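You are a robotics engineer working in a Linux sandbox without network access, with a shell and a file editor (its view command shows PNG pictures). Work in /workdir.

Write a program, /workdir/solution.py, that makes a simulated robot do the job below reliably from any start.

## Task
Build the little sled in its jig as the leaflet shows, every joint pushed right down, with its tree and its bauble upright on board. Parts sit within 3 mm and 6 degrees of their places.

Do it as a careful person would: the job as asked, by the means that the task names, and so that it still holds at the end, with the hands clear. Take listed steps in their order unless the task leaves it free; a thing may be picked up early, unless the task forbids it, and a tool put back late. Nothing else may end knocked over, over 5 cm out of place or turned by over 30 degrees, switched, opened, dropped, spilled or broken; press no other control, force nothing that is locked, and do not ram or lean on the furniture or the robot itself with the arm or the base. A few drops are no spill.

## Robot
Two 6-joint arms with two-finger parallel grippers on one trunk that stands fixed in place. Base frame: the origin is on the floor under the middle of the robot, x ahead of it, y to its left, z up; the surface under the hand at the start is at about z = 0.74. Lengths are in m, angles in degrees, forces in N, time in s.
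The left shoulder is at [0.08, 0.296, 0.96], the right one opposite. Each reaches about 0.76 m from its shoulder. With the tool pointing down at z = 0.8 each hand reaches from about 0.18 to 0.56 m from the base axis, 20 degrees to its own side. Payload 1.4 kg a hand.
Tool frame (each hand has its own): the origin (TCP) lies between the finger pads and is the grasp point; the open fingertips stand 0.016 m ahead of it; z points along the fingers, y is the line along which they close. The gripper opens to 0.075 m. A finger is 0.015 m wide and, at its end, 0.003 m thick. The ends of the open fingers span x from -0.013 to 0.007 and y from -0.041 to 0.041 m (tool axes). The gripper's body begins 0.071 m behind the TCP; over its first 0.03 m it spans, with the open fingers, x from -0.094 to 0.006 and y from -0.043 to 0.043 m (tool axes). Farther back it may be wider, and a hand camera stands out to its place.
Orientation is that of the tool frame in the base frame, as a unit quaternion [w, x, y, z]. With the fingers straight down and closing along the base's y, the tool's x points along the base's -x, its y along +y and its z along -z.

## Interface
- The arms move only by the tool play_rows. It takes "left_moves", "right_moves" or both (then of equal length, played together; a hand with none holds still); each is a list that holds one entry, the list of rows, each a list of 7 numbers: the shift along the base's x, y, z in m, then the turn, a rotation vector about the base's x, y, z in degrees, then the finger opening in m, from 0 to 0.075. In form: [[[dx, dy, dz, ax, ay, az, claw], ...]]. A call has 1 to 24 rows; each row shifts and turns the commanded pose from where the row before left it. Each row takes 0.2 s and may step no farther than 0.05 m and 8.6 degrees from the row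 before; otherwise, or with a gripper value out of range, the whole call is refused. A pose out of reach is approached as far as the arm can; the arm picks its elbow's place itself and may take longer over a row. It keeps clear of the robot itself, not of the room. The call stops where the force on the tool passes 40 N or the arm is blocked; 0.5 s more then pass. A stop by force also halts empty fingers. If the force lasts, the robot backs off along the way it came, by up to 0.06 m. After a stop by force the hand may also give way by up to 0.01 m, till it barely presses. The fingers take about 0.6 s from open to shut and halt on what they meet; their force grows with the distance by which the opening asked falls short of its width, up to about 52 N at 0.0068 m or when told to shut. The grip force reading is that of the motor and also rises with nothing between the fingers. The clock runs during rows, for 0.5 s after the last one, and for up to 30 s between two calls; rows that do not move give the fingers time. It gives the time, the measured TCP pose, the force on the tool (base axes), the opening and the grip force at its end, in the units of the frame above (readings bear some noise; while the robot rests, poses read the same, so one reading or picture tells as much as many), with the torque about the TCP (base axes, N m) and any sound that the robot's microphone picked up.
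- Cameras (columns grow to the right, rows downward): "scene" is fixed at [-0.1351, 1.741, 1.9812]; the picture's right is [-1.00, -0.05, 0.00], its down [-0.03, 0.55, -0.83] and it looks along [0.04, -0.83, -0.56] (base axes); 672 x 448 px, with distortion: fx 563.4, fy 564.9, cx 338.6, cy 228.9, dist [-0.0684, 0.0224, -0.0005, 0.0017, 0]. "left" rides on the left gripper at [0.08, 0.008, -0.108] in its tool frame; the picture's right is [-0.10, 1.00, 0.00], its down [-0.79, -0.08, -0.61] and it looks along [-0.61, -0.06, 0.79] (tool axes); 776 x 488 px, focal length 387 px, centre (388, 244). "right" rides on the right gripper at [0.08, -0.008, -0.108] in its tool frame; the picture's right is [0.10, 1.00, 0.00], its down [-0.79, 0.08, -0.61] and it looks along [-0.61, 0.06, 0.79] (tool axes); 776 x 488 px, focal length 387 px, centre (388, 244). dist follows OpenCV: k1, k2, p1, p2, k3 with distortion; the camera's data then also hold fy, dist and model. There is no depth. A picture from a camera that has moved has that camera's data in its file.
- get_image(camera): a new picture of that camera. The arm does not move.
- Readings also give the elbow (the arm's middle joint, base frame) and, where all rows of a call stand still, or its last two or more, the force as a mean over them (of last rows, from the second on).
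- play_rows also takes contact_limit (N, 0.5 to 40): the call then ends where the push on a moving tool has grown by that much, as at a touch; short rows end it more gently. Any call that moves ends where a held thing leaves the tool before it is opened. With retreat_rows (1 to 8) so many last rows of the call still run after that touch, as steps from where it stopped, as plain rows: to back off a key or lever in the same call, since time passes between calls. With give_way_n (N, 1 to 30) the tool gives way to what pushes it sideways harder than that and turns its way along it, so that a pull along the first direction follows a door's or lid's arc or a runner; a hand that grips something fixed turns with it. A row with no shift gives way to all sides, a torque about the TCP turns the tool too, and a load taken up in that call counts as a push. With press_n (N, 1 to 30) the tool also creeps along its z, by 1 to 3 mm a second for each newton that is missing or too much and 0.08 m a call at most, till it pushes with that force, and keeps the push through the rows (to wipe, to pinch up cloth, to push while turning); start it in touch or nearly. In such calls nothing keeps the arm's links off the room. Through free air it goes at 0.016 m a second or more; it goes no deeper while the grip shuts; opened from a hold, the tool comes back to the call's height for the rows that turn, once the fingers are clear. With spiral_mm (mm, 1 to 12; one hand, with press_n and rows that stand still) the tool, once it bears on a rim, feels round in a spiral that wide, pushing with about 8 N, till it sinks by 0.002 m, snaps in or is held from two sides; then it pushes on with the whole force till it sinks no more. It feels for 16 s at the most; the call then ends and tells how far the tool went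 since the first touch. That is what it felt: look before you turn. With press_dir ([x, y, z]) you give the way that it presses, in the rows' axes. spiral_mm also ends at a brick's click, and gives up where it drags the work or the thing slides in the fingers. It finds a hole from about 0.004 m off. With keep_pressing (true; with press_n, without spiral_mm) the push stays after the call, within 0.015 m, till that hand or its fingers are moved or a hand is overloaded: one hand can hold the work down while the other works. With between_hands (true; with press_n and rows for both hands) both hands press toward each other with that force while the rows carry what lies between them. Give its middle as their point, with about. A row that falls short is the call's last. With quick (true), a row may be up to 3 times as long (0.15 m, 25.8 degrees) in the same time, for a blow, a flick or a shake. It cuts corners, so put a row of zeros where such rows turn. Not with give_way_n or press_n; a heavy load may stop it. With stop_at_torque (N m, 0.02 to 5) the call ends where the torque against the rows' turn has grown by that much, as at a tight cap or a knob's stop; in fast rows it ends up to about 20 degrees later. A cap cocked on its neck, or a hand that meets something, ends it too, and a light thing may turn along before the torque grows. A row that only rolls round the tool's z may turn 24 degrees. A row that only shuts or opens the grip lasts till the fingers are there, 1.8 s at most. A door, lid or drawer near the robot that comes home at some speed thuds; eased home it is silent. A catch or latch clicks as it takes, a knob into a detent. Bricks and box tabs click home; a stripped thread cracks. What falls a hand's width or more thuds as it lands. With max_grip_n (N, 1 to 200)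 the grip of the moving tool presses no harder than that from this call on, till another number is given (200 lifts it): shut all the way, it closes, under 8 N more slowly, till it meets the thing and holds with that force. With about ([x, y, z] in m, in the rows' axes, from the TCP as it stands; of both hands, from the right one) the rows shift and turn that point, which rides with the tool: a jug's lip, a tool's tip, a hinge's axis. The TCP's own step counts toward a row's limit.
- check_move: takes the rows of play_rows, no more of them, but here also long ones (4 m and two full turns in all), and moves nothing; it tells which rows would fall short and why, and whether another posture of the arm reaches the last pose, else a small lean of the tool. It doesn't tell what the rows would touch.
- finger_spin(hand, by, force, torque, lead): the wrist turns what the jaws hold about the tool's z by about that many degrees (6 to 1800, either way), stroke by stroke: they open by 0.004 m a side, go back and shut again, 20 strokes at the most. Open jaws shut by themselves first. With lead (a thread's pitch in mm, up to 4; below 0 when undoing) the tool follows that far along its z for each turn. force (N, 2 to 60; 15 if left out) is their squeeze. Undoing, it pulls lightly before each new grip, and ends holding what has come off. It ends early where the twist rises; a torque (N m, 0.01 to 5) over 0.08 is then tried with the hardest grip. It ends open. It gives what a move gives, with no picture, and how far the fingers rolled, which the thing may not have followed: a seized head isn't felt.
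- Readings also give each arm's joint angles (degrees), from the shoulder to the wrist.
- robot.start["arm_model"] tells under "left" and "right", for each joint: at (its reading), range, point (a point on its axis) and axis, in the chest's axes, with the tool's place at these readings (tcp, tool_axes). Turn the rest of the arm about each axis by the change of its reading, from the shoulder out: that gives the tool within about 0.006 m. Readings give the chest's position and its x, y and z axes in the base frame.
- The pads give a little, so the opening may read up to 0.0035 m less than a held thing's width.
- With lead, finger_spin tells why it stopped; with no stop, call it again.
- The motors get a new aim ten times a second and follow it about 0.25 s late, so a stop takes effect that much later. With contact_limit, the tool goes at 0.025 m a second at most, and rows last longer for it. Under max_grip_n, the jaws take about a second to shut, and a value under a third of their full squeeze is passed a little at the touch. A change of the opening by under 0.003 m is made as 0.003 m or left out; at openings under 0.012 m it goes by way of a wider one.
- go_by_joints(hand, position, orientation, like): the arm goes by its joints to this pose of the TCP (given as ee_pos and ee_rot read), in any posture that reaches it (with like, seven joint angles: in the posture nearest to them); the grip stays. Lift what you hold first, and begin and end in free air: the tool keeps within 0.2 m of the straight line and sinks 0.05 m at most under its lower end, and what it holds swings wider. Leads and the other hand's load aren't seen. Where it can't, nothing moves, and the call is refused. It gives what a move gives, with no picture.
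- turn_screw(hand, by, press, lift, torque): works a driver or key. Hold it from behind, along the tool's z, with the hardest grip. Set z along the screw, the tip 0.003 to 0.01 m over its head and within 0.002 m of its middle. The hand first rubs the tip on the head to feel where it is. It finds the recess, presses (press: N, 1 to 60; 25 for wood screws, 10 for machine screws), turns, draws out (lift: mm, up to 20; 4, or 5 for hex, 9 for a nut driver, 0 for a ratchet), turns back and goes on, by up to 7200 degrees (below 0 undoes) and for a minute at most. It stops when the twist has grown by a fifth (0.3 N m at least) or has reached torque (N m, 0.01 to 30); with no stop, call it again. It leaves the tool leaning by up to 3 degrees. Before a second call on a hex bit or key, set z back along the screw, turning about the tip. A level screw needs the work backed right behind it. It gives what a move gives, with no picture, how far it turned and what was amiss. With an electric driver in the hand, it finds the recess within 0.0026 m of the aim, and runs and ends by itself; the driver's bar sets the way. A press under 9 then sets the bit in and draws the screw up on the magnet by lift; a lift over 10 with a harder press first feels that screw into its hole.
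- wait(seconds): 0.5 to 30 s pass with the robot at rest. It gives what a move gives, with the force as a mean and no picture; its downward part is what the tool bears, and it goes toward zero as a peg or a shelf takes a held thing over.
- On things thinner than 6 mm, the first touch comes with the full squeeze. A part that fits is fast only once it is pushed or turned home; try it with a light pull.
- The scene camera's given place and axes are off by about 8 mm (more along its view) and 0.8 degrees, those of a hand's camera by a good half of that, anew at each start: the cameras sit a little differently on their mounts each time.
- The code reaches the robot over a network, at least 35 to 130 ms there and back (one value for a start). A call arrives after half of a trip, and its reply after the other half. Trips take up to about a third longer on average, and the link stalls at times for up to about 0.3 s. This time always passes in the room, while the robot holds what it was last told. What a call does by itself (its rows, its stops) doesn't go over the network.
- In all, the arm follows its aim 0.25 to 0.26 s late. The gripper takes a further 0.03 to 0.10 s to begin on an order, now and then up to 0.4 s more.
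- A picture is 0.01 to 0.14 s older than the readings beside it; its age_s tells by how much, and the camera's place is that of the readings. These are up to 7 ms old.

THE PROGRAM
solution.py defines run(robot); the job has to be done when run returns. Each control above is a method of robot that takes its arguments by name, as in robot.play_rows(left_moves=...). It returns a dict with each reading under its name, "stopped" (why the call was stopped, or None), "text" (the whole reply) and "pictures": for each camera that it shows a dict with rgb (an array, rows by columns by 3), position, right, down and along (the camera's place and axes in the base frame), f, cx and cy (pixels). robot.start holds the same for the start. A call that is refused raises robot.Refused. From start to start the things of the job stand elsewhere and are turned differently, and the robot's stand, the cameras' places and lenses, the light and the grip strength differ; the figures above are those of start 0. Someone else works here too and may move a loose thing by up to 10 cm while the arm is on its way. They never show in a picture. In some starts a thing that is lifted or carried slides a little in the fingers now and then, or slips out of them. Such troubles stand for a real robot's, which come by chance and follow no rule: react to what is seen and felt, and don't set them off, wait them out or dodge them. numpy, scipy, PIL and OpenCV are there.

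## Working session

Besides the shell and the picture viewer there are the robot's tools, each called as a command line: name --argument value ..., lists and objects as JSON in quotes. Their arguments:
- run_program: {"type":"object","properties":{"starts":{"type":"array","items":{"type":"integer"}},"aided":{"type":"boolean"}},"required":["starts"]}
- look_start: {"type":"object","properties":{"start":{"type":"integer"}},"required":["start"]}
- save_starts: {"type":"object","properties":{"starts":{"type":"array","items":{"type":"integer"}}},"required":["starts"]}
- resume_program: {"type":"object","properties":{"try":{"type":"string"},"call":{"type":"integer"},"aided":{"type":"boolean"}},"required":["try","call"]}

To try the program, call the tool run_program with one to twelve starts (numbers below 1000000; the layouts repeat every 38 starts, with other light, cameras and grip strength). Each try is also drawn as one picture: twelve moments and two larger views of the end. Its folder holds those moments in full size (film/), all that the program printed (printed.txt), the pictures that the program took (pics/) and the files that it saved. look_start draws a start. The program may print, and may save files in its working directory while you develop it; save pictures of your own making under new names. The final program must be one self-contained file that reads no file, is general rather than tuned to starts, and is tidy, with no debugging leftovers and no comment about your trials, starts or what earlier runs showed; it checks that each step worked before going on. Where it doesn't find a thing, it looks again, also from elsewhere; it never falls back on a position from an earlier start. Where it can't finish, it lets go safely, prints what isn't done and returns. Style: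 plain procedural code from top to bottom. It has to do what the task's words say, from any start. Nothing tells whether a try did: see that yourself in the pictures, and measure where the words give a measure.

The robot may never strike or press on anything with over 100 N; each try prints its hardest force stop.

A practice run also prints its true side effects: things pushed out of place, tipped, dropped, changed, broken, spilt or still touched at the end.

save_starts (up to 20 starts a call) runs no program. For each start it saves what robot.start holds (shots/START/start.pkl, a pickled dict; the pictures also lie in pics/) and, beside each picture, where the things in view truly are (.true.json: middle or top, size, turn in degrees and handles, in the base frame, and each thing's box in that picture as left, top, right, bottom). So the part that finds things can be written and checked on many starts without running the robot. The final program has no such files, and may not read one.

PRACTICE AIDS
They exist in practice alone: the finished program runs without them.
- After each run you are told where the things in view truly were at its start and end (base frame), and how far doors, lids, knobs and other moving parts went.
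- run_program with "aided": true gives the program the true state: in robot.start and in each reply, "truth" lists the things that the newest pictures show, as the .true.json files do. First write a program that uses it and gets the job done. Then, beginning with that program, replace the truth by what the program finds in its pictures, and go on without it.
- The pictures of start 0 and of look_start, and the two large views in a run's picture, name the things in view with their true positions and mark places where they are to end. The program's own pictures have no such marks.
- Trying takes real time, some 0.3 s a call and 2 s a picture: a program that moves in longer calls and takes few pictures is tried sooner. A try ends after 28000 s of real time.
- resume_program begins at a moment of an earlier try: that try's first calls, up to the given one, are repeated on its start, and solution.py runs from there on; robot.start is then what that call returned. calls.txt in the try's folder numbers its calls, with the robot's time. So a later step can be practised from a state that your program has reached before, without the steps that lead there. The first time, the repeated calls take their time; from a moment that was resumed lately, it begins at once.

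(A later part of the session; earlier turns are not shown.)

```bash
cd /workdir && grep -n "tow bar plan" runs/063_start176/notes.txt; awk '/tow bar plan/{f=1} /tree plan/{f=0} f' runs/063_start176/notes.txt | cut -c1-260; grep " sled " runs/063_start176/notes.txt | tail -4 | cut -c1-600; grep " true " runs/063_start176/notes.txt | tail -5
```

```text
18:32 tow bar plan ('left', False, '18.0', '12') [-155.5 -42.0 28.6 -30.4 -11.1 -137.2]
249:758 tow bar plan ('right', True, '2.1', '13') [-115.5 -0.9 74.0 3.9 -3.9 89.9]
32 tow bar plan ('left', False, '18.0', '12') [-155.5 -42.0 28.6 -30.4 -11.1 -137.2]
35 pick tow bar 0.72 [0.2 -0.1 -0.9 -0.5 -0.1 -0.7] [1.4 0.7 49.6 0.5 0.2 0.7]
37 pick tow bar 0.77 [1.0 -0.3 -1.1 -0.5 -0.1 -1.2] [1.1 0.5 22.6 0.3 -0.3 1.0]
41 pick tow bar 0.79 [1.5 -0.5 -1.1 -0.6 -0.0 -1.6] [-0.6 -1.0 3.5 0.1 0.0 0.3]
45 width 0.0108 51.3 [0.2 -0.1 -0.3 -0.2 -0.3 0.0]
52 held tow bar 0.68 [4.4 -0.2 -4.1 0.1 2.9 -1.0]
55 over tow bar 0.71 miss [-0.3 0.5 -0.4 0.3 -0.1 0.0]
60 down [-1.5 -0.8 0.5 -0.6 -0.0 -0.0] 5
66 runner 2 plan ('left', True, '1.3', '8') [51.0 -40.0 47.8 0.0 -15.0 0.0]
70 pick runner 2 0.78 [0.1 -0.0 -0.0 0.4 0.1 0.3] [-3.4 -2.1 46.3 -1.1 -0.0 -0.7]
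72 pick runner 2 0.79 [0.1 0.1 0.0 0.4 0.1 0.1] [-0.3 1.8 18.8 0.2 -0.1 0.4]
77 pick runner 2 0.78 [0.0 0.1 0.1 0.4 0.2 0.1] [-0.1 0.3 -0.5 -0.0 0.1 0.1]
78 width 0.0076 51.4 [-0.2 0.7 -1.0 -0.0 0.2 0.1]
84 held runner 2 0.88 [0.5 0.2 -0.8 0.7 -0.1 -0.2]
87 over runner 2 0.92 miss [1.3 1.5 1.4 0.1 0.1 0.3]
90 over runner 2 0.92 miss [-0.5 -0.2 -0.6 0.1 0.2 0.3]
95 down [-0.2 -0.9 7.7 -0.1 -0.3 0.1] 5
97    feel [0.0 0.0 1.5] [0.1 -1.0 8.0] [0.1 0.0 -0.0] 0.87 
100    feel [0.0 0.0 1.5] [-1.9 0.2 2.4] [0.2 0.3 0.0] 0.89 
102    drive [0.0 0.0 0.0] 1 [-4.4 0.2 2.4] [0.1 0.3 -0.0] 0.90 
105    drive [0.5 -0.0 -2.0] 1 [-0.8 0.0 -0.1] [0.2 -0.1 -0.2] 0.89 
108    drive [1.0 -0.1 -5.6] 1 [-0.7 0.1 -0.1] [0.0 -0.1 -0.2] 0.89 
116 sled r2(-0.5 0.2 -0.1 -0.1 0.0 -0.0|0.9)
116 true rr(-0.1 0.0 0.4|0)
116 runner 1 plan ('left', True, '1.2', '8') [51.5 40.0 47.9 0.0 -10.0 0.0]
119 pick runner 1 0.80 [0.1 -0.2 -0.1 -0.0 0.1 0.0] [0.6 3.2 40.7 0.7 -0.3 0.6]
122 pick runner 1 0.76 [0.1 -0.3 -0.1 -0.2 0.1 -0.0] [-1.4 -1.3 18.5 0.1 0.1 -0.2]
126 pick runner 1 0.77 [0.0 -0.1 -0.0 -0.1 -0.0 0.0] [-0.3 -0.9 -0.0 -0.0 0.2 -0.2]
127 width 0.0076 51 [-0.8 -0.1 -0.4 0.0 0.5 -0.1]
132 held runner 1 0.95 [-0.1 0.1 -0.4 -0.4 0.2 0.0]
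135 over runner 1 0.87 miss [-0.6 0.4 1.1 -0.1 0.2 0.1]
140 down [-0.2 -0.6 6.8 -0.3 0.0 -0.2] 5
142    feel [0.0 0.0 1.5] [-0.1 0.1 6.9] [-0.4 0.3 -0.0] [-0.5 0.0 0.0] 0.87 
145    feel [0.0 0.0 1.5] [-1.4 0.0 2.6] [-0.1 0.3 0.1] [-0.5 0.0 0.1] 0.90 
147    drive [0.0 0.0 0.0] 1 [-3.9 0.0 2.6] [-0.1 0.3 0.1] [-0.5 0.0 0.0] 0.89 
150    drive [0.5 -0.0 -2.0] 1 [0.1 -0.2 0.1] [-0.1 0.1 -0.0] [-0.5 0.0 0.0] 0.87 
153    drive [0.7 0.1 -5.6] 1 [0.1 -0.2 0.0] [-0.0 0.1 -0.0] [-0.5 0.0 0.0] 0.87 
161 sled r2(-0.5 0.2 -0.0 -0.1 0.0 0.0|0.9) r1(0.1 0.1 -0.1 0.1 0.0 -0.0|0.9)
161 true rr(-0.1 -0.0 0.4|0) rr(-0.1 0.0 0.4|0)
161 bearer 2 plan ('left', True, '1.4', '8') [52.5 1.0 58.9 -7.8 -7.8 -89.8]
164 pick bearer 2 0.72 [0.1 -0.7 0.5 -0.3 -0.8 -0.0] [0.8 -0.3 43.6 -0.1 1.2 0.0]
167 pick bearer 2 0.77 [-0.2 -0.6 0.6 -0.0 -0.5 0.2] [-0.7 1.5 19.0 -0.2 -0.1 -0.2]
170 pick bearer 2 0.77 [-0.4 -0.6 0.6 0.1 -0.4 0.3] [-1.2 0.5 -0.6 0.2 0.3 0.2]
173 width 0.0072 51.2 [1.3 -0.1 -0.1 0.1 0.1 -0.0]
180 held bearer 2 0.90 [-0.4 0.0 -0.5 -0.1 0.1 0.1]
185 over bearer 2 0.88 miss [1.1 -2.0 1.0 -0.3 -0.6 -0.1]
190 over bearer 2 0.89 miss [-0.3 -1.6 -1.9 -0.2 -0.3 -0.3]
196 over bearer 2 0.88 miss [1.3 1.5 2.4 -0.2 -0.3 0.1]
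200 over bearer 2 0.88 miss [0.7 1.6 -0.9 -0.1 -0.2 0.2]
204 down [-0.1 0.0 17.3 -0.0 0.1 -0.1] 4
206    feel [0.0 0.0 1.5] [-0.3 0.3 17.2] [0.0 0.1 -0.1] [-0.9 0.1 -0.6] [0.1 0.0 -0.1] 0.89 
208    drive [0.0 0.0 0.0] 1 [-2.8 0.2 17.2] [0.0 0.1 -0.6] [-0.9 0.0 -0.6] [0.1 0.0 -0.1] 0.89 
211    drive [0.2 0.0 -2.0] 1 [-2.1 2.5 15.0] [0.2 0.4 0.0] [-0.3 0.2 -3.6] [0.1 0.3 -3.1] 0.87 
214    drive [0.5 -0.1 -3.5] 1 [-2.1 2.6 14.9] [0.3 0.6 0.0] [-0.3 0.2 -3.7] [0.1 0.3 -3.2] 0.87 
217    drive [0.7 -0.2 -5.2] 1 [-2.0 2.6 14.4] [0.2 0.3 0.1] [-0.3 0.3 -3.8] [0.1 0.3 -3.3] 0.86 
220    drive [1.0 -0.3 -7.1] 1 [-1.7 2.6 12.3] [0.2 0.4 0.1] [-0.3 0.2 -3.7] [0.1 0.3 -3.4] 0.86 
223    drive [0.7 -0.3 -7.1] 1 [-1.6 2.6 10.1] [0.3 0.4 0.1] [-0.3 0.3 -3.7] [0.1 0.3 -3.6] 0.84 
226    drive [0.4 -0.2 -7.1] 1 [-1.5 2.6 9.8] [0.2 0.4 0.1] [-0.3 0.2 -3.7] [0.1 0.3 -3.6] 0.82 
229    drive [0.4 -0.1 -9.3] 3 [-1.3 1.2 8.5] [-0.3 0.5 0.2] [-0.2 0.2 -2.1] [-0.6 0.1 -1.6] 0.82 
232    drive [1.2 -1.4 -9.3] 1 [-1.1 1.4 8.2] [-0.2 0.7 0.3] [-0.2 0.1 -2.3] [-0.7 0.1 -1.8] 0.80 
235    drive [1.8 -3.5 -11.8] 1 [0.1 1.3 0.5] [-0.2 0.3 0.1] [0.1 0.2 -2.7] [-0.1 0.1 -2.2] 0.81 
238    drive [0.9 -5.1 -11.8] 1 [0.2 0.6 0.3] [-0.3 0.2 0.1] [0.1 0.1 -1.7] [-0.0 0.1 -1.1] 0.80 
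241    drive [0.9 -6.6 -18.3] 1 [0.2 -0.1 0.2] [-0.2 0.1 0.1] [0.1 0.0 -0.7] [0.0 0.0 0.0] 0.82 
249 sled r2(0.2 -0.1 -0.0 -0.6 0.1 -0.0|0.9) r1(0.1 -0.1 0.1 0.2 0.0 -0.1|0.9) b2(0.4 -0.3 0.1 -0.1 -0.1 0.0|0.8)
249 true rr(-0.1 -0.0 0.4|0) rr(-0.1 0.0 0.4|1) br(0.5 0.0 0.0|0)
249 bearer 1 plan ('left', True, '1.0', '8') [-52.5 0.0 59.0 -0.0 -0.0 -90.0]
253 pick bearer 1 0.70 [0.5 0.5 0.0 0.1 0.3 -0.0] [-1.7 -2.6 39.8 -0.6 -0.3 -0.8]
256 pick bearer 1 0.81 [0.7 0.4 0.1 0.2 0.2 -0.0] [-0.9 0.7 19.1 0.2 -0.1 0.2]
260 pick bearer 1 0.71 [0.6 0.7 0.1 0.1 0.3 -0.1] [-0.3 -1.2 -0.4 -0.2 0.2 0.0]
262 width 0.0072 50.9 [-0.5 -0.1 -0.5 -0.2 0.2 -0.1]
268 held bearer 1 0.89 [0.1 0.2 -0.2 -0.2 -0.2 -0.2]
271 over bearer 1 0.90 miss [0.7 0.4 0.1 0.0 -0.2 0.2]
273 over bearer 1 0.90 miss [0.7 0.5 0.1 0.0 -0.2 0.2]
276 down [0.1 -0.1 15.8 -0.3 -0.3 -0.5] 3
278    feel [0.0 0.0 1.5] [0.6 -0.3 16.1] [-0.3 -0.3 -0.5] [0.0 0.1 -0.6] [0.1 0.1 0.1] [0.2 -0.0 0.1] 0.88 
280    drive [0.0 0.0 0.0] 1 [0.5 -0.1 16.1] [-0.3 -0.3 -0.4] [0.0 0.1 -0.6] [0.1 0.1 0.1] [0.2 -0.0 0.1] 0.88 
283    drive [-0.1 0.0 -2.0] 1 [0.4 -0.3 15.9] [0.1 0.0 -0.1] [0.0 0.1 -0.6] [0.1 0.0 -0.1] [0.1 0.1 0.1] 0.88 
286    drive [-0.2 0.2 -3.5] 1 [0.4 -0.3 15.8] [0.2 -0.1 -0.2] [0.0 0.1 -0.6] [0.1 0.0 -0.1] [0.1 0.1 0.1] 0.89 
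289    drive [-0.4 0.2 -5.2] 1 [0.4 -0.2 15.8] [0.2 -0.1 -0.2] [0.1 0.1 -0.7] [0.1 0.0 -0.2] [0.1 0.1 0.1] 0.89 
292    drive [-0.5 0.3 -7.1] 1 [0.2 -0.4 15.6] [0.3 0.1 -0.2] [-0.0 -0.0 -0.4] [0.1 0.0 -0.1] [0.1 -0.1 0.1] 0.89 
295    drive [-0.4 0.5 -9.3] 1 [0.1 -0.2 15.4] [0.2 0.2 0.1] [-0.1 0.0 -0.6] [0.0 0.0 -0.2] [0.0 0.1 0.0] 0.89 
298    drive [-0.3 0.6 -11.8] 1 [0.1 -0.2 14.2] [0.1 0.1 0.0] [-0.1 0.0 -0.6] [0.0 0.0 -0.2] [-0.0 0.1 0.1] 0.87 
301    drive [-0.2 0.7 -11.8] 1 [0.0 -0.1 14.2] [0.0 0.1 0.0] [-0.1 0.0 -0.6] [0.0 0.0 -0.3] [-0.1 0.1 0.1] 0.87 
304    drive [-0.2 0.9 -14.6] 1 [-0.1 0.1 12.7] [0.1 0.0 -0.1] [-0.2 0.0 -0.6] [0.0 0.0 -0.4] [-0.1 0.2 0.1] 0.89 
307    drive [0.1 0.7 -14.6] 1 [-0.1 0.2 10.7] [0.2 0.1 -0.1] [-0.2 0.1 -0.7] [0.0 0.1 -0.4] [-0.1 0.2 0.1] 0.88 
310    drive [0.2 0.6 -14.6] 1 [-0.4 2.7 3.5] [0.8 0.3 -0.2] [-0.0 1.0 -4.7] [-0.1 0.3 -4.5] [-0.2 2.5 0.9] 0.84 
313    drive [0.9 -7.3 -14.6] 1 [-0.2 2.6 3.4] [0.8 0.3 -0.2] [0.1 1.0 -4.5] [-0.1 0.3 -4.3] [-0.1 2.4 0.9] 0.85 
316    drive [1.2 -14.0 -17.9] 1 [-0.0 1.9 2.7] [0.4 0.1 -0.0] [0.1 0.3 -3.6] [0.0 0.4 -3.3] [0.1 1.9 0.6] 0.85 
319    drive [1.0 -15.2 -17.9] 1 [0.1 1.3 2.4] [0.4 0.1 0.0] [0.0 -0.0 -2.8] [0.0 0.3 -2.4] [0.3 1.3 0.6] 0.85 
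322    drive [0.9 -15.2 -17.9] 1 [0.1 0.9 2.3] [0.2 0.4 0.0] [0.0 -0.0 -2.1] [0.1 0.2 -1.7] [0.3 0.9 0.9] 0.83 
325    drive [0.9 -18.3 -21.6] 1 [0.0 -1.9 0.4] [0.3 0.5 0.1] [-0.0 -0.1 2.3] [0.1 0.4 2.8] [2.7 0.3 -0.5] 0.83 
328    drive [1.0 -15.5 -21.6] 1 [0.0 -1.6 0.1] [0.1 -0.0 0.1] [0.0 -0.0 2.0] [0.1 0.2 2.3] [3.3 0.1 -0.4] 0.85 
331    drive [1.3 -15.6 -25.8] 1 [-0.0 -1.6 0.1] [0.1 0.1 0.1] [0.0 -0.1 2.1] [0.1 0.2 2.3] [3.3 0.2 -0.5] 0.85 
334    drive [1.3 -12.8 -26.0] 1 [0.0 -1.6 0.2] [0.2 0.1 0.1] [-0.0 -0.1 2.1] [0.1 0.2 2.3] [3.2 0.2 -0.4] 0.84 
337    drive [1.3 -9.6 -26.0] 1 [0.0 -1.4 0.1] [0.0 0.0 0.1] [-0.0 -0.0 1.9] [0.0 0.1 2.0] [3.3 0.0 -0.1] 0.82 
340    drive [1.3 -6.7 -26.0] 1 [0.0 -1.4 0.1] [0.1 -0.1 0.1] [0.0 -0.0 1.9] [0.1 0.1 1.8] [3.4 0.2 -0.3] 0.82 
343    drive [1.3 -3.7 -26.0] 1 [0.0 -1.3 0.1] [0.1 0.0 0.0] [-0.0 -0.0 1.9] [0.1 0.0 0.7] [3.5 0.3 -0.3] 0.81 
351 sled r2(-0.0 0.0 0.1 1.6 0.0 -0.0|0.9) r1(0.0 -0.1 -0.0 1.6 -0.1 -0.0|0.9) b2(1.4 -1.9 1.6 1.8 -0.4 -1.7|0.7) b1(-0.0 -1.1 0.2 -0.0 -0.1 0.1|0.8)
351 true rr(-0.1 -1.0 0.4|2) rr(-0.1 -1.0 0.4|2) br(-0.5 -2.0 4.0|5) br(-0.5 -1.0 0.0|0)
351 FAULT [] ['bearer 2']
357 sled r2(0.0 0.1 0.0 1.9 -0.1 0.0|0.9) r1(-0.1 0.1 -0.0 1.6 -0.1 -0.0|0.9) b2(0.8 -1.8 2.2 2.2 -0.8 -0.9|0.7) b1(0.0 -1.2 -0.1 -0.1 0.2 0.2|0.8)
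357 true rr(-0.1 -1.0 0.4|2) rr(-0.1 -1.0 0.4|2) br(-0.5 -2.0 4.0|5) br(-0.5 -1.0 0.0|0)
357 FAULT [] ['bearer 2']
357 bearer 2 again ('left', '1.3')
362 pick bearer 2 0.77 [-0.8 -0.6 0.3 1.8 -0.6 1.0] [0.1 3.5 46.1 -1.8 0.6 -0.1]
364 pick bearer 2 0.76 [-0.7 -0.3 0.5 2.0 -0.9 1.1] [0.7 -0.4 22.9 -0.5 0.3 -0.7]
367 pick bearer 2 0.72 [-0.9 0.2 0.8 2.3 -0.9 1.0] [0.9 -1.4 2.0 -0.5 -0.4 -0.0]
370 width 0.0072 51.3 [-0.1 0.1 0.7 -0.0 -0.2 0.0]
373    drive [0.0 0.0 0.0] 1 [-0.2 -2.2 4.1] [4.8 -1.9 0.1] [0.1 0.6 1.9] [-0.1 0.0 1.7] [-0.0 -1.3 0.7] 0.79 
376    drive [0.1 0.9 -2.0] 1 [-0.6 -0.1 2.0] [1.3 -0.2 -0.2] [-1.1 1.4 -0.1] [-0.5 -0.1 -0.5] [-0.6 -0.2 1.0] 0.80 
379    drive [0.2 0.9 -2.0] 1 [-0.7 0.0 2.1] [1.3 -0.2 -0.2] [-1.2 1.4 -0.1] [-0.6 -0.1 -0.3] [-0.7 -0.1 1.1] 0.79 
382    drive [0.4 1.6 -3.5] 1 [-0.5 0.4 1.9] [1.1 -0.2 -0.2] [-1.2 1.6 -0.4] [-0.5 -0.1 -0.6] [-0.5 0.1 1.3] 0.80 
385    drive [0.5 2.2 -5.2] 1 [-0.5 0.5 1.6] [1.1 -0.2 -0.2] [-1.1 1.7 -0.5] [-0.5 -0.1 -0.6] [-0.5 0.1 1.3] 0.80 
388    drive [0.7 2.7 -7.1] 1 [-0.4 0.6 1.5] [1.1 -0.3 -0.2] [-1.1 1.7 -0.5] [-0.4 -0.2 -0.6] [-0.5 0.1 1.3] 0.81 
391    drive [0.9 3.1 -9.3] 1 [-0.4 0.5 1.4] [1.0 -0.1 -0.2] [-1.1 1.6 -0.4] [-0.4 -0.2 -0.5] [-0.4 0.0 1.2] 0.82 
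394    drive [1.1 3.4 -11.8] 1 [-0.4 0.4 1.1] [0.8 -0.1 -0.2] [-1.0 1.4 -0.2] [-0.4 -0.2 -0.4] [-0.5 -0.0 1.0] 0.82 
397    drive [1.3 3.7 -14.6] 1 [-0.4 0.2 0.8] [0.6 -0.2 -0.2] [-0.9 0.9 0.2] [-0.3 -0.1 -0.1] [-0.5 -0.3 0.7] 0.81 
400    drive [1.5 4.3 -17.9] 1 [-0.4 0.2 0.4] [0.4 0.1 -0.2] [-0.8 0.5 0.5] [-0.3 -0.2 0.0] [-0.5 -0.3 0.3] 0.84 
403    drive [2.2 4.2 -26.0] 1 [-0.3 0.1 -0.1] [0.1 0.1 -0.2] [-0.6 -0.1 0.3] [-0.2 -0.2 -0.0] [-0.5 -0.2 -0.2] 0.83 
416 sled r2(-0.3 0.2 0.0 0.7 -0.0 -0.0|0.9) r1(-0.2 0.1 -0.1 0.0 -0.0 0.0|0.9) b1(-0.2 -0.0 -0.1 -0.1 0.1 0.1|0.8) b2(-0.0 0.2 0.1 0.1 0.2 -0.2|0.9)
416 true rr(-0.1 -0.0 0.4|0) rr(-0.1 0.0 0.4|1) br(-0.5 0.0 0.0|0) br(-0.5 0.0 0.0|0)
416 wide slat plan ('left', True, '2.5', '32') [-3.4 0.0 72.4 -0.0 -20.0 0.0]
421 pick wide slat 0.90 [-0.2 -0.3 0.4 -0.0 0.2 0.0] [2.0 4.9 45.1 0.7 0.0 -0.1]
423 pick wide slat 0.92 [-0.2 -0.5 0.4 0.0 0.2 0.0] [0.8 2.0 20.9 0.3 -0.0 0.3]
427 pick wide slat 0.94 [-0.5 -0.5 0.5 0.1 0.1 0.1] [-0.9 0.1 2.0 -0.1 0.3 -0.1]
431 width 0.0308 50.6 [-0.1 -2.0 2.4 -0.3 0.2 -0.4]
437 held wide slat 0.91 [-0.8 0.0 0.0 -0.5 -0.1 -0.3]
440 over wide slat 0.92 miss [0.2 -0.2 0.4 0.0 -0.2 0.0]
443 down [-0.1 0.1 7.2 -0.6 -0.3 -0.3] 3
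445    feel [0.0 0.0 1.5] [-0.2 -0.3 7.5] [-0.3 -0.2 -0.3] [-0.1 0.1 0.4] [-0.3 -0.6 0.1] [-0.3 -0.5 0.3] 0.93 
447    drive [0.0 0.0 0.0] 1 [-0.6 -0.7 7.5] [-0.3 -0.2 -0.2] [-0.1 0.1 0.3] [-0.3 -0.6 0.2] [-0.3 -0.5 0.3] 0.93 
450    drive [0.1 0.1 -2.0] 1 [-0.4 -0.3 7.0] [0.0 0.2 -0.1] [-0.1 0.0 0.2] [-0.2 -0.4 0.2] [-0.3 -0.3 0.3] 0.92 
453    drive [0.3 0.4 -3.5] 1 [-0.3 0.1 4.6] [0.1 0.0 0.2] [-0.1 0.0 0.0] [-0.1 -0.3 0.2] [-0.2 -0.0 0.2] 0.92 
456    drive [0.3 0.3 -3.5] 1 [-0.3 -0.2 2.4] [0.1 0.2 0.2] [-0.1 0.0 0.4] [-0.1 -0.4 0.1] [-0.1 -0.2 0.3] 0.89 
459    drive [0.3 0.4 -3.5] 1 [-0.3 -0.2 0.7] [0.1 0.2 0.2] [-0.1 0.1 0.3] [-0.1 -0.3 0.1] [-0.1 -0.1 0.2] 0.90 
462    drive [0.6 0.5 -7.5] 1 [-0.2 -0.1 0.1] [0.1 -0.0 0.2] [-0.1 -0.0 0.2] [-0.1 -0.3 -0.0] [-0.0 -0.1 0.1] 0.91 
470 sled r2(-0.3 0.2 0.1 0.7 -0.0 -0.0|0.9) r1(-0.0 -0.2 -0.0 0.2 0.0 0.0|0.9) b1(-0.1 -0.4 0.1 -0.1 -0.1 -0.1|0.8) b2(0.1 -0.1 0.1 -0.0 -0.1 -0.3|0.8) wt(-0.1 -0.2 0.3 0.1 -0.1 0.2|0.9)
470 true rr(-0.1 -0.0 0.4|0) rr(-0.1 0.0 0.4|1) br(0.5 0.0 0.0|0) br(-0.5 0.0 0.0|0) wt(-0.0 0.0 0.0|0)
470 narrow slat 2 plan ('left', True, '1.9', '20') [-1.7 -42.0 72.8 0.0 -10.0 0.0]
474 pick narrow slat 2 0.78 [0.2 0.5 0.2 -0.4 0.2 -0.0] [0.4 3.4 47.4 0.7 -0.3 0.2]
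476 pick narrow slat 2 0.77 [0.1 0.4 0.5 -0.4 0.1 -0.1] [0.7 0.4 20.5 -0.0 0.1 0.1]
479 pick narrow slat 2 0.77 [0.0 -0.1 0.6 -0.5 0.3 0.1] [0.1 1.0 -2.0 0.1 0.1 0.1]
482 width 0.0188 50.6 [0.7 -0.7 0.5 -0.2 -0.1 -0.1]
488 held narrow slat 2 0.91 [0.8 0.1 -0.1 -0.3 -0.0 -0.1]
492 over narrow slat 2 0.88 miss [0.8 -0.2 0.8 0.0 -0.2 -0.1]
495 over narrow slat 2 0.89 miss [0.6 -0.3 0.5 -0.0 -0.2 0.1]
497 down [0.1 -0.2 7.8 -0.2 0.0 0.0] 2
499    feel [0.0 0.0 1.5] [-0.4 -0.5 7.5] [-0.1 0.2 -0.1] [-0.1 -0.5 0.2] [-0.1 -0.4 0.3] [-0.3 -0.5 0.6] 0.85 
501    drive [0.0 0.0 0.0] 1 [-0.4 -0.7 7.5] [-0.1 0.2 -0.1] [-0.1 -0.5 0.2] [-0.1 -0.5 0.3] [-0.2 -0.5 0.6] 0.86 
504    drive [0.1 0.1 -2.0] 1 [-0.2 -0.4 7.3] [0.1 0.1 -0.1] [0.0 -0.3 0.0] [-0.0 -0.3 0.3] [-0.2 -0.3 0.5] 0.86 
507    drive [0.2 0.4 -3.5] 1 [-0.1 -0.2 4.9] [0.3 0.0 -0.1] [0.1 -0.3 0.1] [0.1 -0.2 0.2] [-0.1 -0.3 0.5] 0.87 
510    drive [0.2 0.5 -3.5] 1 [-0.2 -0.1 1.9] [0.3 0.1 -0.1] [0.1 -0.2 0.1] [0.1 -0.1 0.1] [-0.1 -0.2 0.5] 0.76 
513    drive [0.2 0.5 -3.5] 1 [-0.4 -0.1 0.1] [0.2 -0.0 -0.1] [0.1 -0.2 0.1] [0.2 0.0 0.1] [-0.4 -0.2 0.6] 0.84 
516    drive [0.6 0.6 -7.5] 1 [-0.4 -0.1 -0.1] [0.3 0.0 -0.1] [0.2 -0.2 0.0] [0.2 0.0 0.1] [-0.4 -0.3 0.6] 0.84 
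524 sled r2(-0.1 0.1 0.1 0.5 0.0 -0.0|0.9) r1(0.1 -0.1 -0.2 0.0 -0.0 0.0|0.9) b1(0.2 -0.1 0.1 0.0 -0.1 -0.1|0.8) b2(0.2 0.1 0.1 0.2 -0.7 -0.2|0.8) wt(-0.4 -0.1 0.6 0.8 -0.1 0.3|0.9) n2(-0.3 -0.1 0.4 0.3 0.2 -0.1|0.8)
524 true rr(-0.1 -0.0 0.4|0) rr(-0.1 0.0 0.4|1) br(-0.5 0.0 0.0|2) br(-0.5 0.0 0.0|0) nt(-0.0 0.0 0.0|1) wt(-0.0 0.0 0.0|0)
524 narrow slat 1 plan ('right', True, '5.3', '20') [-6.4 42.0 70.7 -0.0 -40.0 -0.0]
527 pick narrow slat 1 0.79 [-0.6 1.9 0.0 0.5 -0.4 -0.4] [0.1 -1.8 45.4 -0.3 0.5 0.5]
529 pick narrow slat 1 0.78 [-1.1 2.2 -0.0 0.6 -0.5 -0.4] [0.7 -0.5 21.1 -0.3 -0.1 0.1]
532 pick narrow slat 1 0.76 [-1.7 2.1 0.0 0.5 -0.6 -0.4] [-0.1 1.0 0.6 0.2 -0.1 0.2]
533 width 0.0192 51.4 [-0.4 0.7 0.5 0.2 -0.2 0.2]
540 held narrow slat 1 0.91 [0.0 0.0 0.1 0.4 -0.0 -0.3]
544 over narrow slat 1 0.90 miss [0.6 -0.7 -1.2 -0.1 0.0 -0.1]
547 over narrow slat 1 0.90 miss [0.4 -0.5 -1.2 -0.1 0.0 -0.0]
552 down [0.0 0.2 7.1 0.4 -0.3 0.1] 5
554    feel [0.0 0.0 1.5] [-0.3 0.6 6.8] [0.3 -0.2 0.2] [0.3 0.1 0.2] [-0.3 0.2 0.3] [0.0 -0.2 0.3] 0.86 
556    drive [0.0 0.0 0.0] 1 [-0.5 0.3 6.8] [0.3 -0.2 0.1] [0.3 0.0 0.2] [-0.2 0.2 0.3] [0.1 -0.1 0.4] 0.86 
559    drive [0.1 -0.1 -2.0] 1 [-0.4 0.2 6.8] [-0.3 0.1 0.0] [0.3 0.0 0.1] [-0.2 0.2 0.3] [0.0 -0.1 0.6] 0.85 
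562    drive [0.3 -0.2 -3.5] 1 [-0.4 -0.2 4.1] [-0.5 0.2 0.1] [0.3 -0.1 -0.0] [-0.2 0.1 0.3] [0.1 -0.2 0.7] 0.82 
565    drive [0.3 -0.1 -3.5] 1 [-0.5 -0.3 2.7] [-0.6 0.2 0.1] [0.4 -0.3 -0.0] [-0.2 -0.1 0.2] [-0.1 -0.3 0.2] 0.78 
568    drive [0.3 -0.0 -3.5] 1 [-0.3 -0.2 0.6] [-0.5 0.4 0.1] [0.2 -0.2 0.0] [-0.3 -0.1 0.3] [-0.1 -0.2 0.2] 0.87 
571    drive [0.6 0.1 -7.5] 1 [-0.2 -0.2 0.0] [-0.4 0.0 0.1] [0.2 -0.3 -0.1] [-0.2 -0.1 0.2] [-0.1 -0.3 0.3] 0.89 
579 sled r2(-0.2 0.1 -0.3 0.5 0.1 0.1|0.8) r1(0.2 -0.0 0.0 0.1 0.0 0.0|0.9) b1(0.0 -0.3 0.1 0.1 -0.2 0.0|0.8) b2(0.5 -0.1 -0.0 0.0 -0.7 -0.2|0.8) wt(-0.4 -0.1 0.3 -0.6 -0.2 0.2|1.0) n2(0.0 -0.2 0.0 -0.5 -0.2 -0.0|0.9) n1(-0.1 -0.2 0.2 -0.5 -0.1 0.1|0.8)
579 true rr(-0.1 -0.0 0.4|0) rr(-0.1 0.0 0.4|1) br(-0.5 0.0 0.0|3) br(-0.5 0.0 0.0|0) nt(-1.0 0.0 0.0|0) nt(-0.0 -0.0 0.0|0) wt(-0.0 0.0 0.0|0)
579 backrest plan ('left', True, '2.0', '8') [89.5 1.6 107.8 -11.8 11.8 89.4]
583 pick backrest 0.85 [0.7 0.3 -0.1 -0.2 0.4 -0.2] [-1.9 -3.0 47.3 -0.2 -0.5 -0.4]
586 pick backrest 0.87 [0.8 0.3 -0.1 -0.3 0.2 -0.3] [0.0 1.1 20.4 0.1 0.6 0.2]
591 pick backrest 0.86 [0.5 0.3 -0.1 -0.3 0.3 -0.2] [-0.5 -0.2 0.6 -0.1 -0.4 -0.1]
592 width 0.0072 50.8 [0.0 0.1 3.1 -0.1 -0.4 -0.0]
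599 held backrest 0.91 [0.3 0.1 -3.2 -0.0 -0.2 -0.1]
604 over backrest 0.96 miss [-0.3 0.4 2.5 -0.1 -0.1 -0.1]
610 down [-0.1 -0.5 19.5 -0.1 0.0 -0.1] 6
612    feel [0.0 0.0 1.5] [-1.3 -1.4 18.6] [-0.1 0.0 -0.0] [0.2 -0.4 0.4] [0.1 -0.2 0.1] [0.4 -0.5 0.1] 0.93 
615    feel [0.0 0.0 1.5] [-0.7 1.9 16.5] [0.5 0.2 0.2] [-0.1 -0.6 0.4] [-0.1 -0.3 0.1] [-0.0 -0.6 0.1] 0.93 
617    drive [0.0 0.0 0.0] 1 [-0.2 1.4 16.5] [0.6 0.2 0.0] [-0.1 -0.6 0.3] [-0.2 -0.3 0.1] [-0.0 -0.5 0.0] 0.92 
620    drive [0.0 -0.7 -2.0] 1 [-0.3 1.2 16.3] [0.5 -0.1 0.1] [-0.1 -0.7 0.3] [-0.2 -0.4 0.1] [0.0 -0.6 0.0] 0.92 
623    drive [0.1 -1.2 -3.5] 1 [-0.2 1.1 16.0] [0.2 -0.1 0.0] [-0.1 -0.8 0.3] [-0.2 -0.6 0.0] [0.1 -0.8 0.1] 0.93 
626    drive [0.2 -2.0 -5.2] 1 [-0.2 1.0 15.9] [0.1 -0.2 0.0] [-0.0 -1.1 0.4] [-0.1 -0.8 -0.0] [0.1 -1.0 0.3] 0.93 
629    drive [0.2 -2.8 -7.1] 1 [0.1 -0.0 15.3] [0.1 -0.3 -0.3] [-0.0 -1.7 0.8] [-0.0 -1.4 -0.1] [0.1 -1.5 1.0] 0.93 
632    drive [0.0 -2.5 -7.1] 1 [0.0 -0.1 15.3] [0.1 -0.3 -0.3] [-0.0 -1.7 0.8] [-0.1 -1.5 -0.1] [0.1 -1.6 1.0] 0.93 
635    drive [-0.0 -3.2 -9.3] 1 [0.1 -0.5 14.9] [-0.0 -0.3 -0.2] [-0.0 -2.2 1.1] [-0.0 -2.0 -0.2] [-0.0 -2.0 1.7] 0.92 
638    drive [-0.1 -4.2 -11.8] 1 [0.0 -1.9 12.3] [-0.4 -0.2 -0.2] [-0.0 -3.1 1.6] [0.0 -2.9 -0.3] [-0.2 -2.7 2.8] 0.89 
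641    drive [-0.1 -0.7 -11.8] 1 [-0.0 -1.8 10.8] [-0.3 -0.1 -0.1] [-0.1 -3.1 1.7] [-0.1 -2.9 -0.3] [-0.2 -2.7 2.8] 0.89 
644    drive [0.0 -0.7 -11.8] 1 [-0.0 -1.8 10.7] [-0.3 -0.1 -0.1] [-0.1 -3.1 1.7] [-0.1 -2.9 -0.3] [-0.3 -2.7 2.8] 0.90 
647    drive [0.1 -0.2 -14.6] 3 [-0.3 -4.1 8.0] [0.0 0.1 -0.2] [-0.2 -3.6 1.9] [-0.3 -3.6 -0.5] [-0.4 -3.4 3.3] 0.91 
650    drive [1.0 8.0 -17.9] 1 [0.4 3.3 -0.8] [0.5 -0.1 0.2] [1.0 -4.4 -0.2] [0.8 -2.7 0.8] [-0.5 -5.4 -0.7] 0.87 
653    drive [0.5 -2.9 -17.9] 1 [0.2 2.3 -0.7] [0.1 -0.3 0.2] [0.8 -2.0 2.1] [0.8 -0.9 -0.5] [-1.1 1.2 1.0] 0.87 
656    drive [0.6 -8.7 -21.6] 1 [0.2 1.5 -0.9] [-0.2 -0.2 0.0] [0.7 2.5 1.6] [0.6 2.4 3.1] [0.5 2.2 1.1] 0.90 
659    drive [0.6 -12.4 -21.6] 1 [-0.4 -0.2 -1.4] [-0.1 0.0 -0.1] [-0.5 0.4 0.5] [-0.5 0.5 -0.3] [-0.6 0.0 2.0] 0.90 
662    drive [1.7 -12.8 -26.0] 1 [-0.5 -0.7 -1.4] [-0.2 -0.2 -0.1] [-0.8 -0.7 0.9] [-0.8 -0.7 0.3] [-0.7 -0.5 2.2] 0.91 
670 sled r2(0.1 -0.1 -0.2 0.3 0.1 -0.1|0.7) r1(0.6 -0.2 -0.4 0.5 0.1 -0.1|0.8) b1(0.6 -0.3 -0.7 -0.1 0.3 -0.1|0.8) b2(0.8 -0.5 0.1 1.3 -0.5 -0.3|0.7) wt(0.5 -0.9 0.6 0.6 -1.1 -0.4|0.9) n2(0.6 -1.0 -0.0 0.7 0.9 -0.5|0.9) n1(0.4 -0.9 2.4 1.0 -0.0 -0.5|0.9) bt(-6
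670 true rr(-0.1 -0.0 0.4|0) rr(-0.1 0.0 0.4|1) br(-0.5 -1.0 2.0|3) br(-0.5 0.0 0.0|0) bt(-0.5 -1.0 -0.0|1) nt(-1.0 -1.0 1.0|3) nt(-0.0 -1.0 4.0|3) wt(-0.0 -1.0 1.0|2)
670 FAULT [] ['narrow slat 1', 'backrest']
677 sled r2(-0.1 0.1 -0.2 0.6 0.0 -0.0|0.9) r1(0.1 -0.1 -0.2 0.6 -0.1 -0.1|0.9) b1(0.1 -0.3 -0.2 -0.1 -0.4 0.1|0.8) b2(0.2 -0.8 1.0 1.2 -0.5 -1.0|0.7) wt(-0.5 -0.9 1.2 -0.2 -1.5 -0.4|0.9) n2(-0.4 -1.0 0.3 1.3 0.5 -0.5|0.9) n1(-0.1 -1.2 3.3 0.6 -0.4 -0.5|0.8) b
677 true rr(-0.1 -0.0 0.4|0) rr(-0.1 0.0 0.4|1) br(-0.5 -1.0 2.0|3) br(-0.5 0.0 0.0|0) bt(-0.5 -1.0 -0.0|1) nt(-1.0 -1.0 1.0|3) nt(-0.0 -1.0 4.0|3) wt(-0.0 -1.0 1.0|2)
677 FAULT [] ['wide slat', 'narrow slat 1']
677 wide slat again ('left', '2.3')
682 pick wide slat 0.89 [-0.5 0.2 0.9 -0.5 -0.0 0.1] [-0.2 0.6 47.0 0.2 -0.5 -0.4]
684 pick wide slat 0.94 [-0.6 -0.1 0.8 -0.4 0.2 -0.1] [0.1 -0.1 21.5 0.3 -0.1 -0.0]
689 pick wide slat 0.95 [-0.6 0.0 0.6 -0.4 0.2 -0.0] [0.7 -0.3 -1.6 -0.3 -0.5 -0.4]
691 width 0.0312 51 [0.7 -0.3 0.6 -0.2 -0.3 -0.0]
694    drive [0.0 0.0 0.0] 1 [-0.6 -0.7 1.5] [-0.6 -1.5 -0.2] [-0.4 -0.7 0.6] [-0.4 -0.7 2.5] [-0.2 -0.5 -0.0] 0.87 
697    drive [0.1 0.1 -2.0] 1 [0.1 -0.1 1.9] [0.3 -0.3 -0.1] [0.2 0.1 1.5] [0.1 -0.0 2.7] [-0.2 -0.2 0.1] 0.89 
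700    drive [0.2 0.3 -3.5] 1 [-0.1 0.1 1.2] [0.5 -0.7 -0.2] [-0.1 0.2 0.8] [-0.1 0.1 2.2] [-0.3 -0.0 -0.0] 0.87 
703    drive [0.3 0.3 -5.2] 1 [-0.0 0.2 1.1] [0.8 -0.6 -0.2] [-0.0 0.3 0.7] [-0.0 0.2 2.1] [-0.3 0.0 0.0] 0.88 
706    drive [0.4 0.3 -7.1] 1 [-0.0 0.3 0.7] [0.8 -0.5 -0.1] [0.1 0.5 1.1] [0.1 0.3 1.5] [-0.3 -0.0 -0.1] 0.88 
709    drive [0.5 0.1 -9.3] 1 [-0.0 0.3 0.7] [0.9 -0.4 -0.2] [0.1 0.5 1.2] [0.1 0.3 1.4] [-0.2 0.0 -0.1] 0.88 
712    drive [0.8 -0.3 -15.1] 1 [-0.0 0.1 -0.1] [0.6 -0.3 -0.1] [0.1 0.3 1.3] [0.3 0.0 1.2] [-0.1 -0.1 -0.1] 0.89 
724 sled r2(0.0 0.1 0.1 0.4 -0.1 0.0|0.9) r1(0.1 -0.0 -0.1 0.2 -0.1 -0.0|0.9) b1(0.2 -0.1 -0.3 -0.2 -0.2 -0.0|0.8) b2(-0.1 -0.1 0.3 0.4 -0.2 -0.2|0.8) n2(0.1 -0.1 1.6 0.3 1.6 -0.3|0.9) n1(-0.2 -0.3 1.6 -0.3 0.6 -0.2|0.9) bt(0.2 -0.2 -0.0 0.3 -0.5 -0.1|0.9) wt(
724 true rr(-0.1 -0.0 0.4|0) rr(-0.1 0.0 0.4|0) br(-0.5 0.0 1.0|1) br(0.5 0.0 0.0|0) bt(-0.5 -1.0 -0.0|1) nt(-0.0 0.0 2.0|2) nt(-0.0 -0.0 2.0|1) wt(-0.0 0.0 0.0|1)
724 FAULT [] ['narrow slat 2', 'narrow slat 1']
724 narrow slat 2 again ('left', '1.9')
729 pick narrow slat 2 0.75 [0.1 -0.0 0.1 -0.5 0.1 0.1] [1.2 2.6 49.1 0.4 -0.6 -0.4]
731 pick narrow slat 2 0.95 [0.3 -0.0 0.0 -0.5 0.1 0.1] [0.3 -0.1 20.4 0.4 0.3 0.4]
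736 pick narrow slat 2 0.74 [0.1 0.0 0.0 -0.5 0.1 0.1] [0.0 -0.6 -1.0 -0.2 -0.3 -0.2]
737 width 0.0192 51 [0.1 -0.1 -0.9 -0.3 -0.2 -0.1]
740    drive [0.0 0.0 0.0] 1 [0.0 -0.3 1.7] [-0.2 1.8 -0.2] [0.2 -0.1 1.1] [0.5 -0.2 -0.1] [-0.3 -0.4 0.6] 0.79 
743    drive [0.1 0.1 -2.0] 1 [-0.3 -0.3 0.4] [-0.1 0.6 0.0] [0.3 -0.2 0.5] [0.4 -0.2 -0.1] [-0.5 -0.5 0.5] 0.81 
746    drive [0.3 0.2 -5.6] 1 [-0.3 -0.4 -0.3] [0.2 0.2 0.1] [0.5 -0.2 0.3] [0.3 -0.2 -0.1] [-0.5 -0.5 0.5] 0.83 
758 sled r2(0.1 0.0 0.1 0.6 -0.0 0.1|0.9) r1(-0.1 -0.1 -0.1 0.2 -0.1 -0.0|0.9) b1(0.2 -0.2 -0.2 -0.0 -0.2 0.2|0.8) b2(0.0 -0.1 0.2 0.4 -0.4 0.1|0.8) n1(-0.4 -0.4 0.7 -0.3 -0.3 -0.1|0.9) bt(0.2 -0.2 -0.1 0.3 -0.4 -0.0|0.9) wt(-0.2 -0.3 0.4 0.4 -0.2 0.0|0.9) n2(
758 true rr(-0.1 -0.0 0.4|0) rr(-0.1 0.0 0.4|0) br(-0.5 0.0 0.0|2) br(0.5 0.0 0.0|0) bt(-0.5 -1.0 -0.0|1) nt(-0.0 0.0 0.0|1) nt(-0.0 -0.0 1.0|1) wt(-0.0 0.0 0.0|1)
758 tow bar plan ('right', True, '2.1', '13') [-115.5 -0.9 74.0 3.9 -3.9 89.9]
762 pick tow bar 0.85 [-0.2 0.6 -0.6 0.2 1.4 -0.1] [-1.0 -3.7 46.5 -0.5 -0.9 -0.5]
764 pick tow bar 0.83 [-0.3 0.5 -0.8 -0.1 1.6 -0.1] [-0.3 -0.5 19.6 -0.0 -0.8 0.4]
767 pick tow bar 0.77 [-0.6 0.7 -1.0 0.1 1.7 -0.1] [-0.3 -0.8 1.2 -0.4 -0.0 0.1]
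769 width 0.0128 51.4 [-1.0 -1.4 1.2 -0.5 0.2 0.1]
775 held tow bar 0.75 [0.8 0.1 -1.8 0.4 1.3 -0.1]
781 over tow bar 0.75 miss [1.6 -0.2 0.7 -0.6 -0.1 -0.3]
784 over tow bar 0.73 miss [0.4 -0.6 1.0 -0.6 0.2 -0.3]
791 down [-0.4 0.4 11.1 -0.0 0.2 0.2] 7
793    feel [0.0 0.0 1.5] [0.1 -0.2 10.4] [-0.1 0.0 0.1] [0.2 -0.2 -0.1] [-0.2 -0.4 0.5] [-0.3 -0.5 0.4] 0.75 
795    drive [0.0 0.0 0.0] 1 [0.1 -0.7 10.3] [0.0 0.1 0.1] [0.2 -0.2 -0.1] [-0.2 -0.4 0.5] [-0.3 -0.5 0.4] 0.75 
798    drive [0.5 0.1 -2.0] 1 [-0.3 -2.7 5.7] [-0.4 0.1 0.2] [0.2 -0.2 -0.1] [-0.5 -1.8 1.4] [-0.7 -1.6 -0.0] 0.76 
801    drive [0.5 0.8 -2.0] 1 [-0.4 -2.8 5.6] [-0.5 0.1 0.1] [0.2 -0.2 -0.1] [-0.6 -2.0 1.5] [-0.7 -1.7 -0.1] 0.76 
804    drive [1.6 1.4 -3.5] 1 [-0.3 -2.7 5.2] [-0.5 0.1 0.2] [0.2 -0.2 -0.1] [-0.5 -2.0 1.5] [-0.6 -1.7 -0.2] 0.78 
807    drive [3.4 2.1 -5.2] 1 [-0.2 -2.7 4.9] [-0.6 0.1 0.2] [0.2 -0.2 -0.1] [-0.5 -2.1 1.6] [-0.7 -2.0 0.3] 0.78 
810    drive [4.6 2.8 -7.1] 1 [-0.0 -2.4 2.3] [-0.6 0.1 0.5] [0.2 -0.2 -0.1] [-0.5 -2.1 1.6] [-0.7 -2.1 0.3] 0.78 
813    drive [4.6 2.8 -7.1] 1 [-0.0 -2.3 1.5] [-0.6 0.1 0.4] [0.2 -0.2 -0.1] [-0.5 -2.2 1.6] [-0.7 -2.1 0.2] 0.77 
816    drive [6.0 3.7 -9.3] 1 [-0.0 -1.9 -1.0] [-0.4 -0.2 0.4] [0.2 -0.2 -0.1] [-0.5 -2.1 1.7] [-0.7 -2.0 0.2] 0.76 
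819    drive [6.0 3.7 -9.3] 1 [-0.0 -1.8 -1.1] [-0.4 -0.2 0.4] [0.2 -0.2 -0.1] [-0.6 -2.1 1.7] [-0.7 -2.0 0.2] 0.77 
822    drive [7.7 4.7 -11.8] 1 [-0.0 -1.6 -1.1] [-0.3 -0.2 0.4] [0.2 -0.2 -0.1] [-0.6 -2.0 1.6] [-0.8 -1.9 0.2] 0.75 
825    drive [9.5 5.9 -14.6] 1 [-0.0 -2.0 -1.0] [-0.2 -0.2 0.4] [0.2 -0.2 -0.1] [-0.3 -2.3 1.5] [-0.7 -2.4 0.2] 0.76 
828    drive [11.6 7.2 -17.9] 1 [-0.0 -1.6 -1.3] [0.1 0.1 0.3] [0.2 -0.2 -0.1] [-0.2 -2.3 1.3] [-0.4 -1.1 0.1] 0.76 
831    drive [11.7 7.2 -18.0] 1 [0.0 -1.4 -1.5] [0.4 0.1 0.3] [0.2 -0.2 -0.1] [-0.1 -2.2 1.2] [-0.3 -0.3 0.1] 0.76 
834    drive [11.7 7.2 -18.0] 1 [0.0 -1.1 -1.6] [0.5 0.1 0.4] [0.2 -0.2 -0.1] [-0.1 -2.1 1.2] [-0.3 0.9 0.5] 0.76 
837    drive [11.7 7.2 -18.0] 1 [0.0 -0.9 -1.7] [0.6 0.1 0.3] [0.2 -0.2 -0.1] [-0.1 -2.0 1.1] [-0.4 2.1 0.7] 0.76 
845 sled r2(0.1 -0.2 0.2 1.1 -0.0 -0.0|0.8) r1(0.0 0.0 0.3 1.9 -0.2 -0.1|0.8) b1(-0.0 -1.1 0.7 0.4 0.1 -0.0|0.8) b2(0.2 -0.6 0.5 0.6 -0.2 -0.1|0.7) n1(-0.2 -1.4 1.6 0.3 -0.1 -0.2|0.9) bt(0.1 -1.4 0.1 0.8 -0.4 -0.1|0.9) wt(-0.2 -1.4 0.9 0.8 -0.1 -0.1|0.9) n2(-0
845 true rr(-0.1 -1.0 0.4|2) rr(-0.1 -1.0 0.4|1) br(-0.5 -1.0 1.0|2) br(-0.5 -1.0 1.0|1) bt(-0.5 -2.0 1.0|1) nt(-0.0 -1.0 0.0|1) nt(-0.0 -1.0 2.0|1) wt(-0.0 -1.0 1.0|1) tr(-0.5 0.0 0.0|1)
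758 sled r2(0.1 0.0 0.1 0.6 -0.0 0.1|0.9) r1(-0.1 -0.1 -0.1 0.2 -0.1 -0.0|0.9) b1(0.2 -0.2 -0.2 -0.0 -0.2 0.2|0.8) b2(0.0 -0.1 0.2 0.4 -0.4 0.1|0.8) n1(-0.4 -0.4 0.7 -0.3 -0.3 -0.1|0.9) bt(0.2 -0.2 -0.1 0.3 -0.4 -0.0|0.9) wt(-0.2 -0.3 0.4 0.4 -0.2 0.0|0.9) n2(-0.1 -0.3 0.1 0.2 0.0 0.3|0.9)
845 sled r2(0.1 -0.2 0.2 1.1 -0.0 -0.0|0.8) r1(0.0 0.0 0.3 1.9 -0.2 -0.1|0.8) b1(-0.0 -1.1 0.7 0.4 0.1 -0.0|0.8) b2(0.2 -0.6 0.5 0.6 -0.2 -0.1|0.7) n1(-0.2 -1.4 1.6 0.3 -0.1 -0.2|0.9) bt(0.1 -1.4 0.1 0.8 -0.4 -0.1|0.9) wt(-0.2 -1.4 0.9 0.8 -0.1 -0.1|0.9) n2(-0.3 -1.3 0.2 0.3 0.4 0.3|0.9) tr(-0.1 -0.7 -0.6 -0.4 0.1 0.5|0.9)
904 sled r2(0.1 0.0 -0.1 0.7 -0.0 -0.0|0.7) r1(0.2 0.0 0.1 0.5 -0.1 -0.1|0.8) b1(0.3 -0.2 0.0 -0.0 -0.1 -0.1|0.7) b2(0.7 -0.2 -0.0 0.4 -0.2 -0.3|0.7) n1(-0.0 -0.4 0.6 -0.1 -0.3 -0.2|0.9) bt(0.0 -0.4 -0.1 0.3 -0.3 -0.1|0.9) wt(0.0 -0.4 0.2 -0.1 -0.4 -0.2|0.9) n2(0.1 -0.2 0.2 0.1 0.1 0.1|0.8) tr(0.7 0.2 0.2 -1.1 -0.0 0.5|0.9) te(-0.2 -0.4 0.1 0.1 0.0 -0.0|0.7)
957 sled r2(0.2 0.1 0.1 0.4 -0.1 -0.0|0.9) r1(-0.1 0.0 -0.0 0.2 -0.1 -0.1|0.9) b1(0.3 0.1 -0.2 0.1 -0.3 0.1|0.8) b2(0.0 0.1 0.0 0.1 -0.4 0.0|0.8) n1(-0.3 -0.2 0.2 -0.5 -0.3 -0.1|0.9) bt(0.2 -0.2 -0.1 0.2 -0.6 -0.0|0.9) wt(-0.2 -0.1 0.1 -0.1 -0.2 0.1|1.0) n2(-0.1 -0.0 0.2 0.2 -0.1 0.2|1.0) tr(-0.1 0.9 0.7 -1.8 0.1 0.6|0.9) te(-0.2 -0.0 -0.1 0.6 -0.6 0.0|0.7) be(-0.6 -0.1 0.0 2.5 2.0 0.0|0.4)
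724 true rr(-0.1 -0.0 0.4|0) rr(-0.1 0.0 0.4|0) br(-0.5 0.0 1.0|1) br(0.5 0.0 0.0|0) bt(-0.5 -1.0 -0.0|1) nt(-0.0 0.0 2.0|2) nt(-0.0 -0.0 2.0|1) wt(-0.0 0.0 0.0|1)
758 true rr(-0.1 -0.0 0.4|0) rr(-0.1 0.0 0.4|0) br(-0.5 0.0 0.0|2) br(0.5 0.0 0.0|0) bt(-0.5 -1.0 -0.0|1) nt(-0.0 0.0 0.0|1) nt(-0.0 -0.0 1.0|1) wt(-0.0 0.0 0.0|1)
845 true rr(-0.1 -1.0 0.4|2) rr(-0.1 -1.0 0.4|1) br(-0.5 -1.0 1.0|2) br(-0.5 -1.0 1.0|1) bt(-0.5 -2.0 1.0|1) nt(-0.0 -1.0 0.0|1) nt(-0.0 -1.0 2.0|1) wt(-0.0 -1.0 1.0|1) tr(-0.5 0.0 0.0|1)
904 true rr(-0.1 -0.0 0.4|0) rr(-0.1 0.0 0.4|0) br(-0.5 0.0 0.0|2) br(0.5 0.0 0.0|0) bt(-0.5 -1.0 -0.0|1) nt(-0.0 0.0 0.0|0) nt(-0.0 -0.0 1.0|0) wt(-0.0 0.0 0.0|0) tr(0.5 1.0 2.0|2) te(-0.0 0.0 0.5|0)
957 true rr(-0.1 -0.0 0.4|0) rr(-0.1 0.0 0.4|0) br(-0.5 0.0 0.0|2) br(0.5 0.0 0.0|0) bt(-0.5 0.0 -0.0|1) nt(-0.0 0.0 0.0|0) nt(-0.0 -0.0 0.0|0) wt(-0.0 0.0 0.0|0) tr(-0.5 1.0 2.0|2) be(-0.0 0.0 -0.5|0) te(-0.0 0.0 0.5|0)
```

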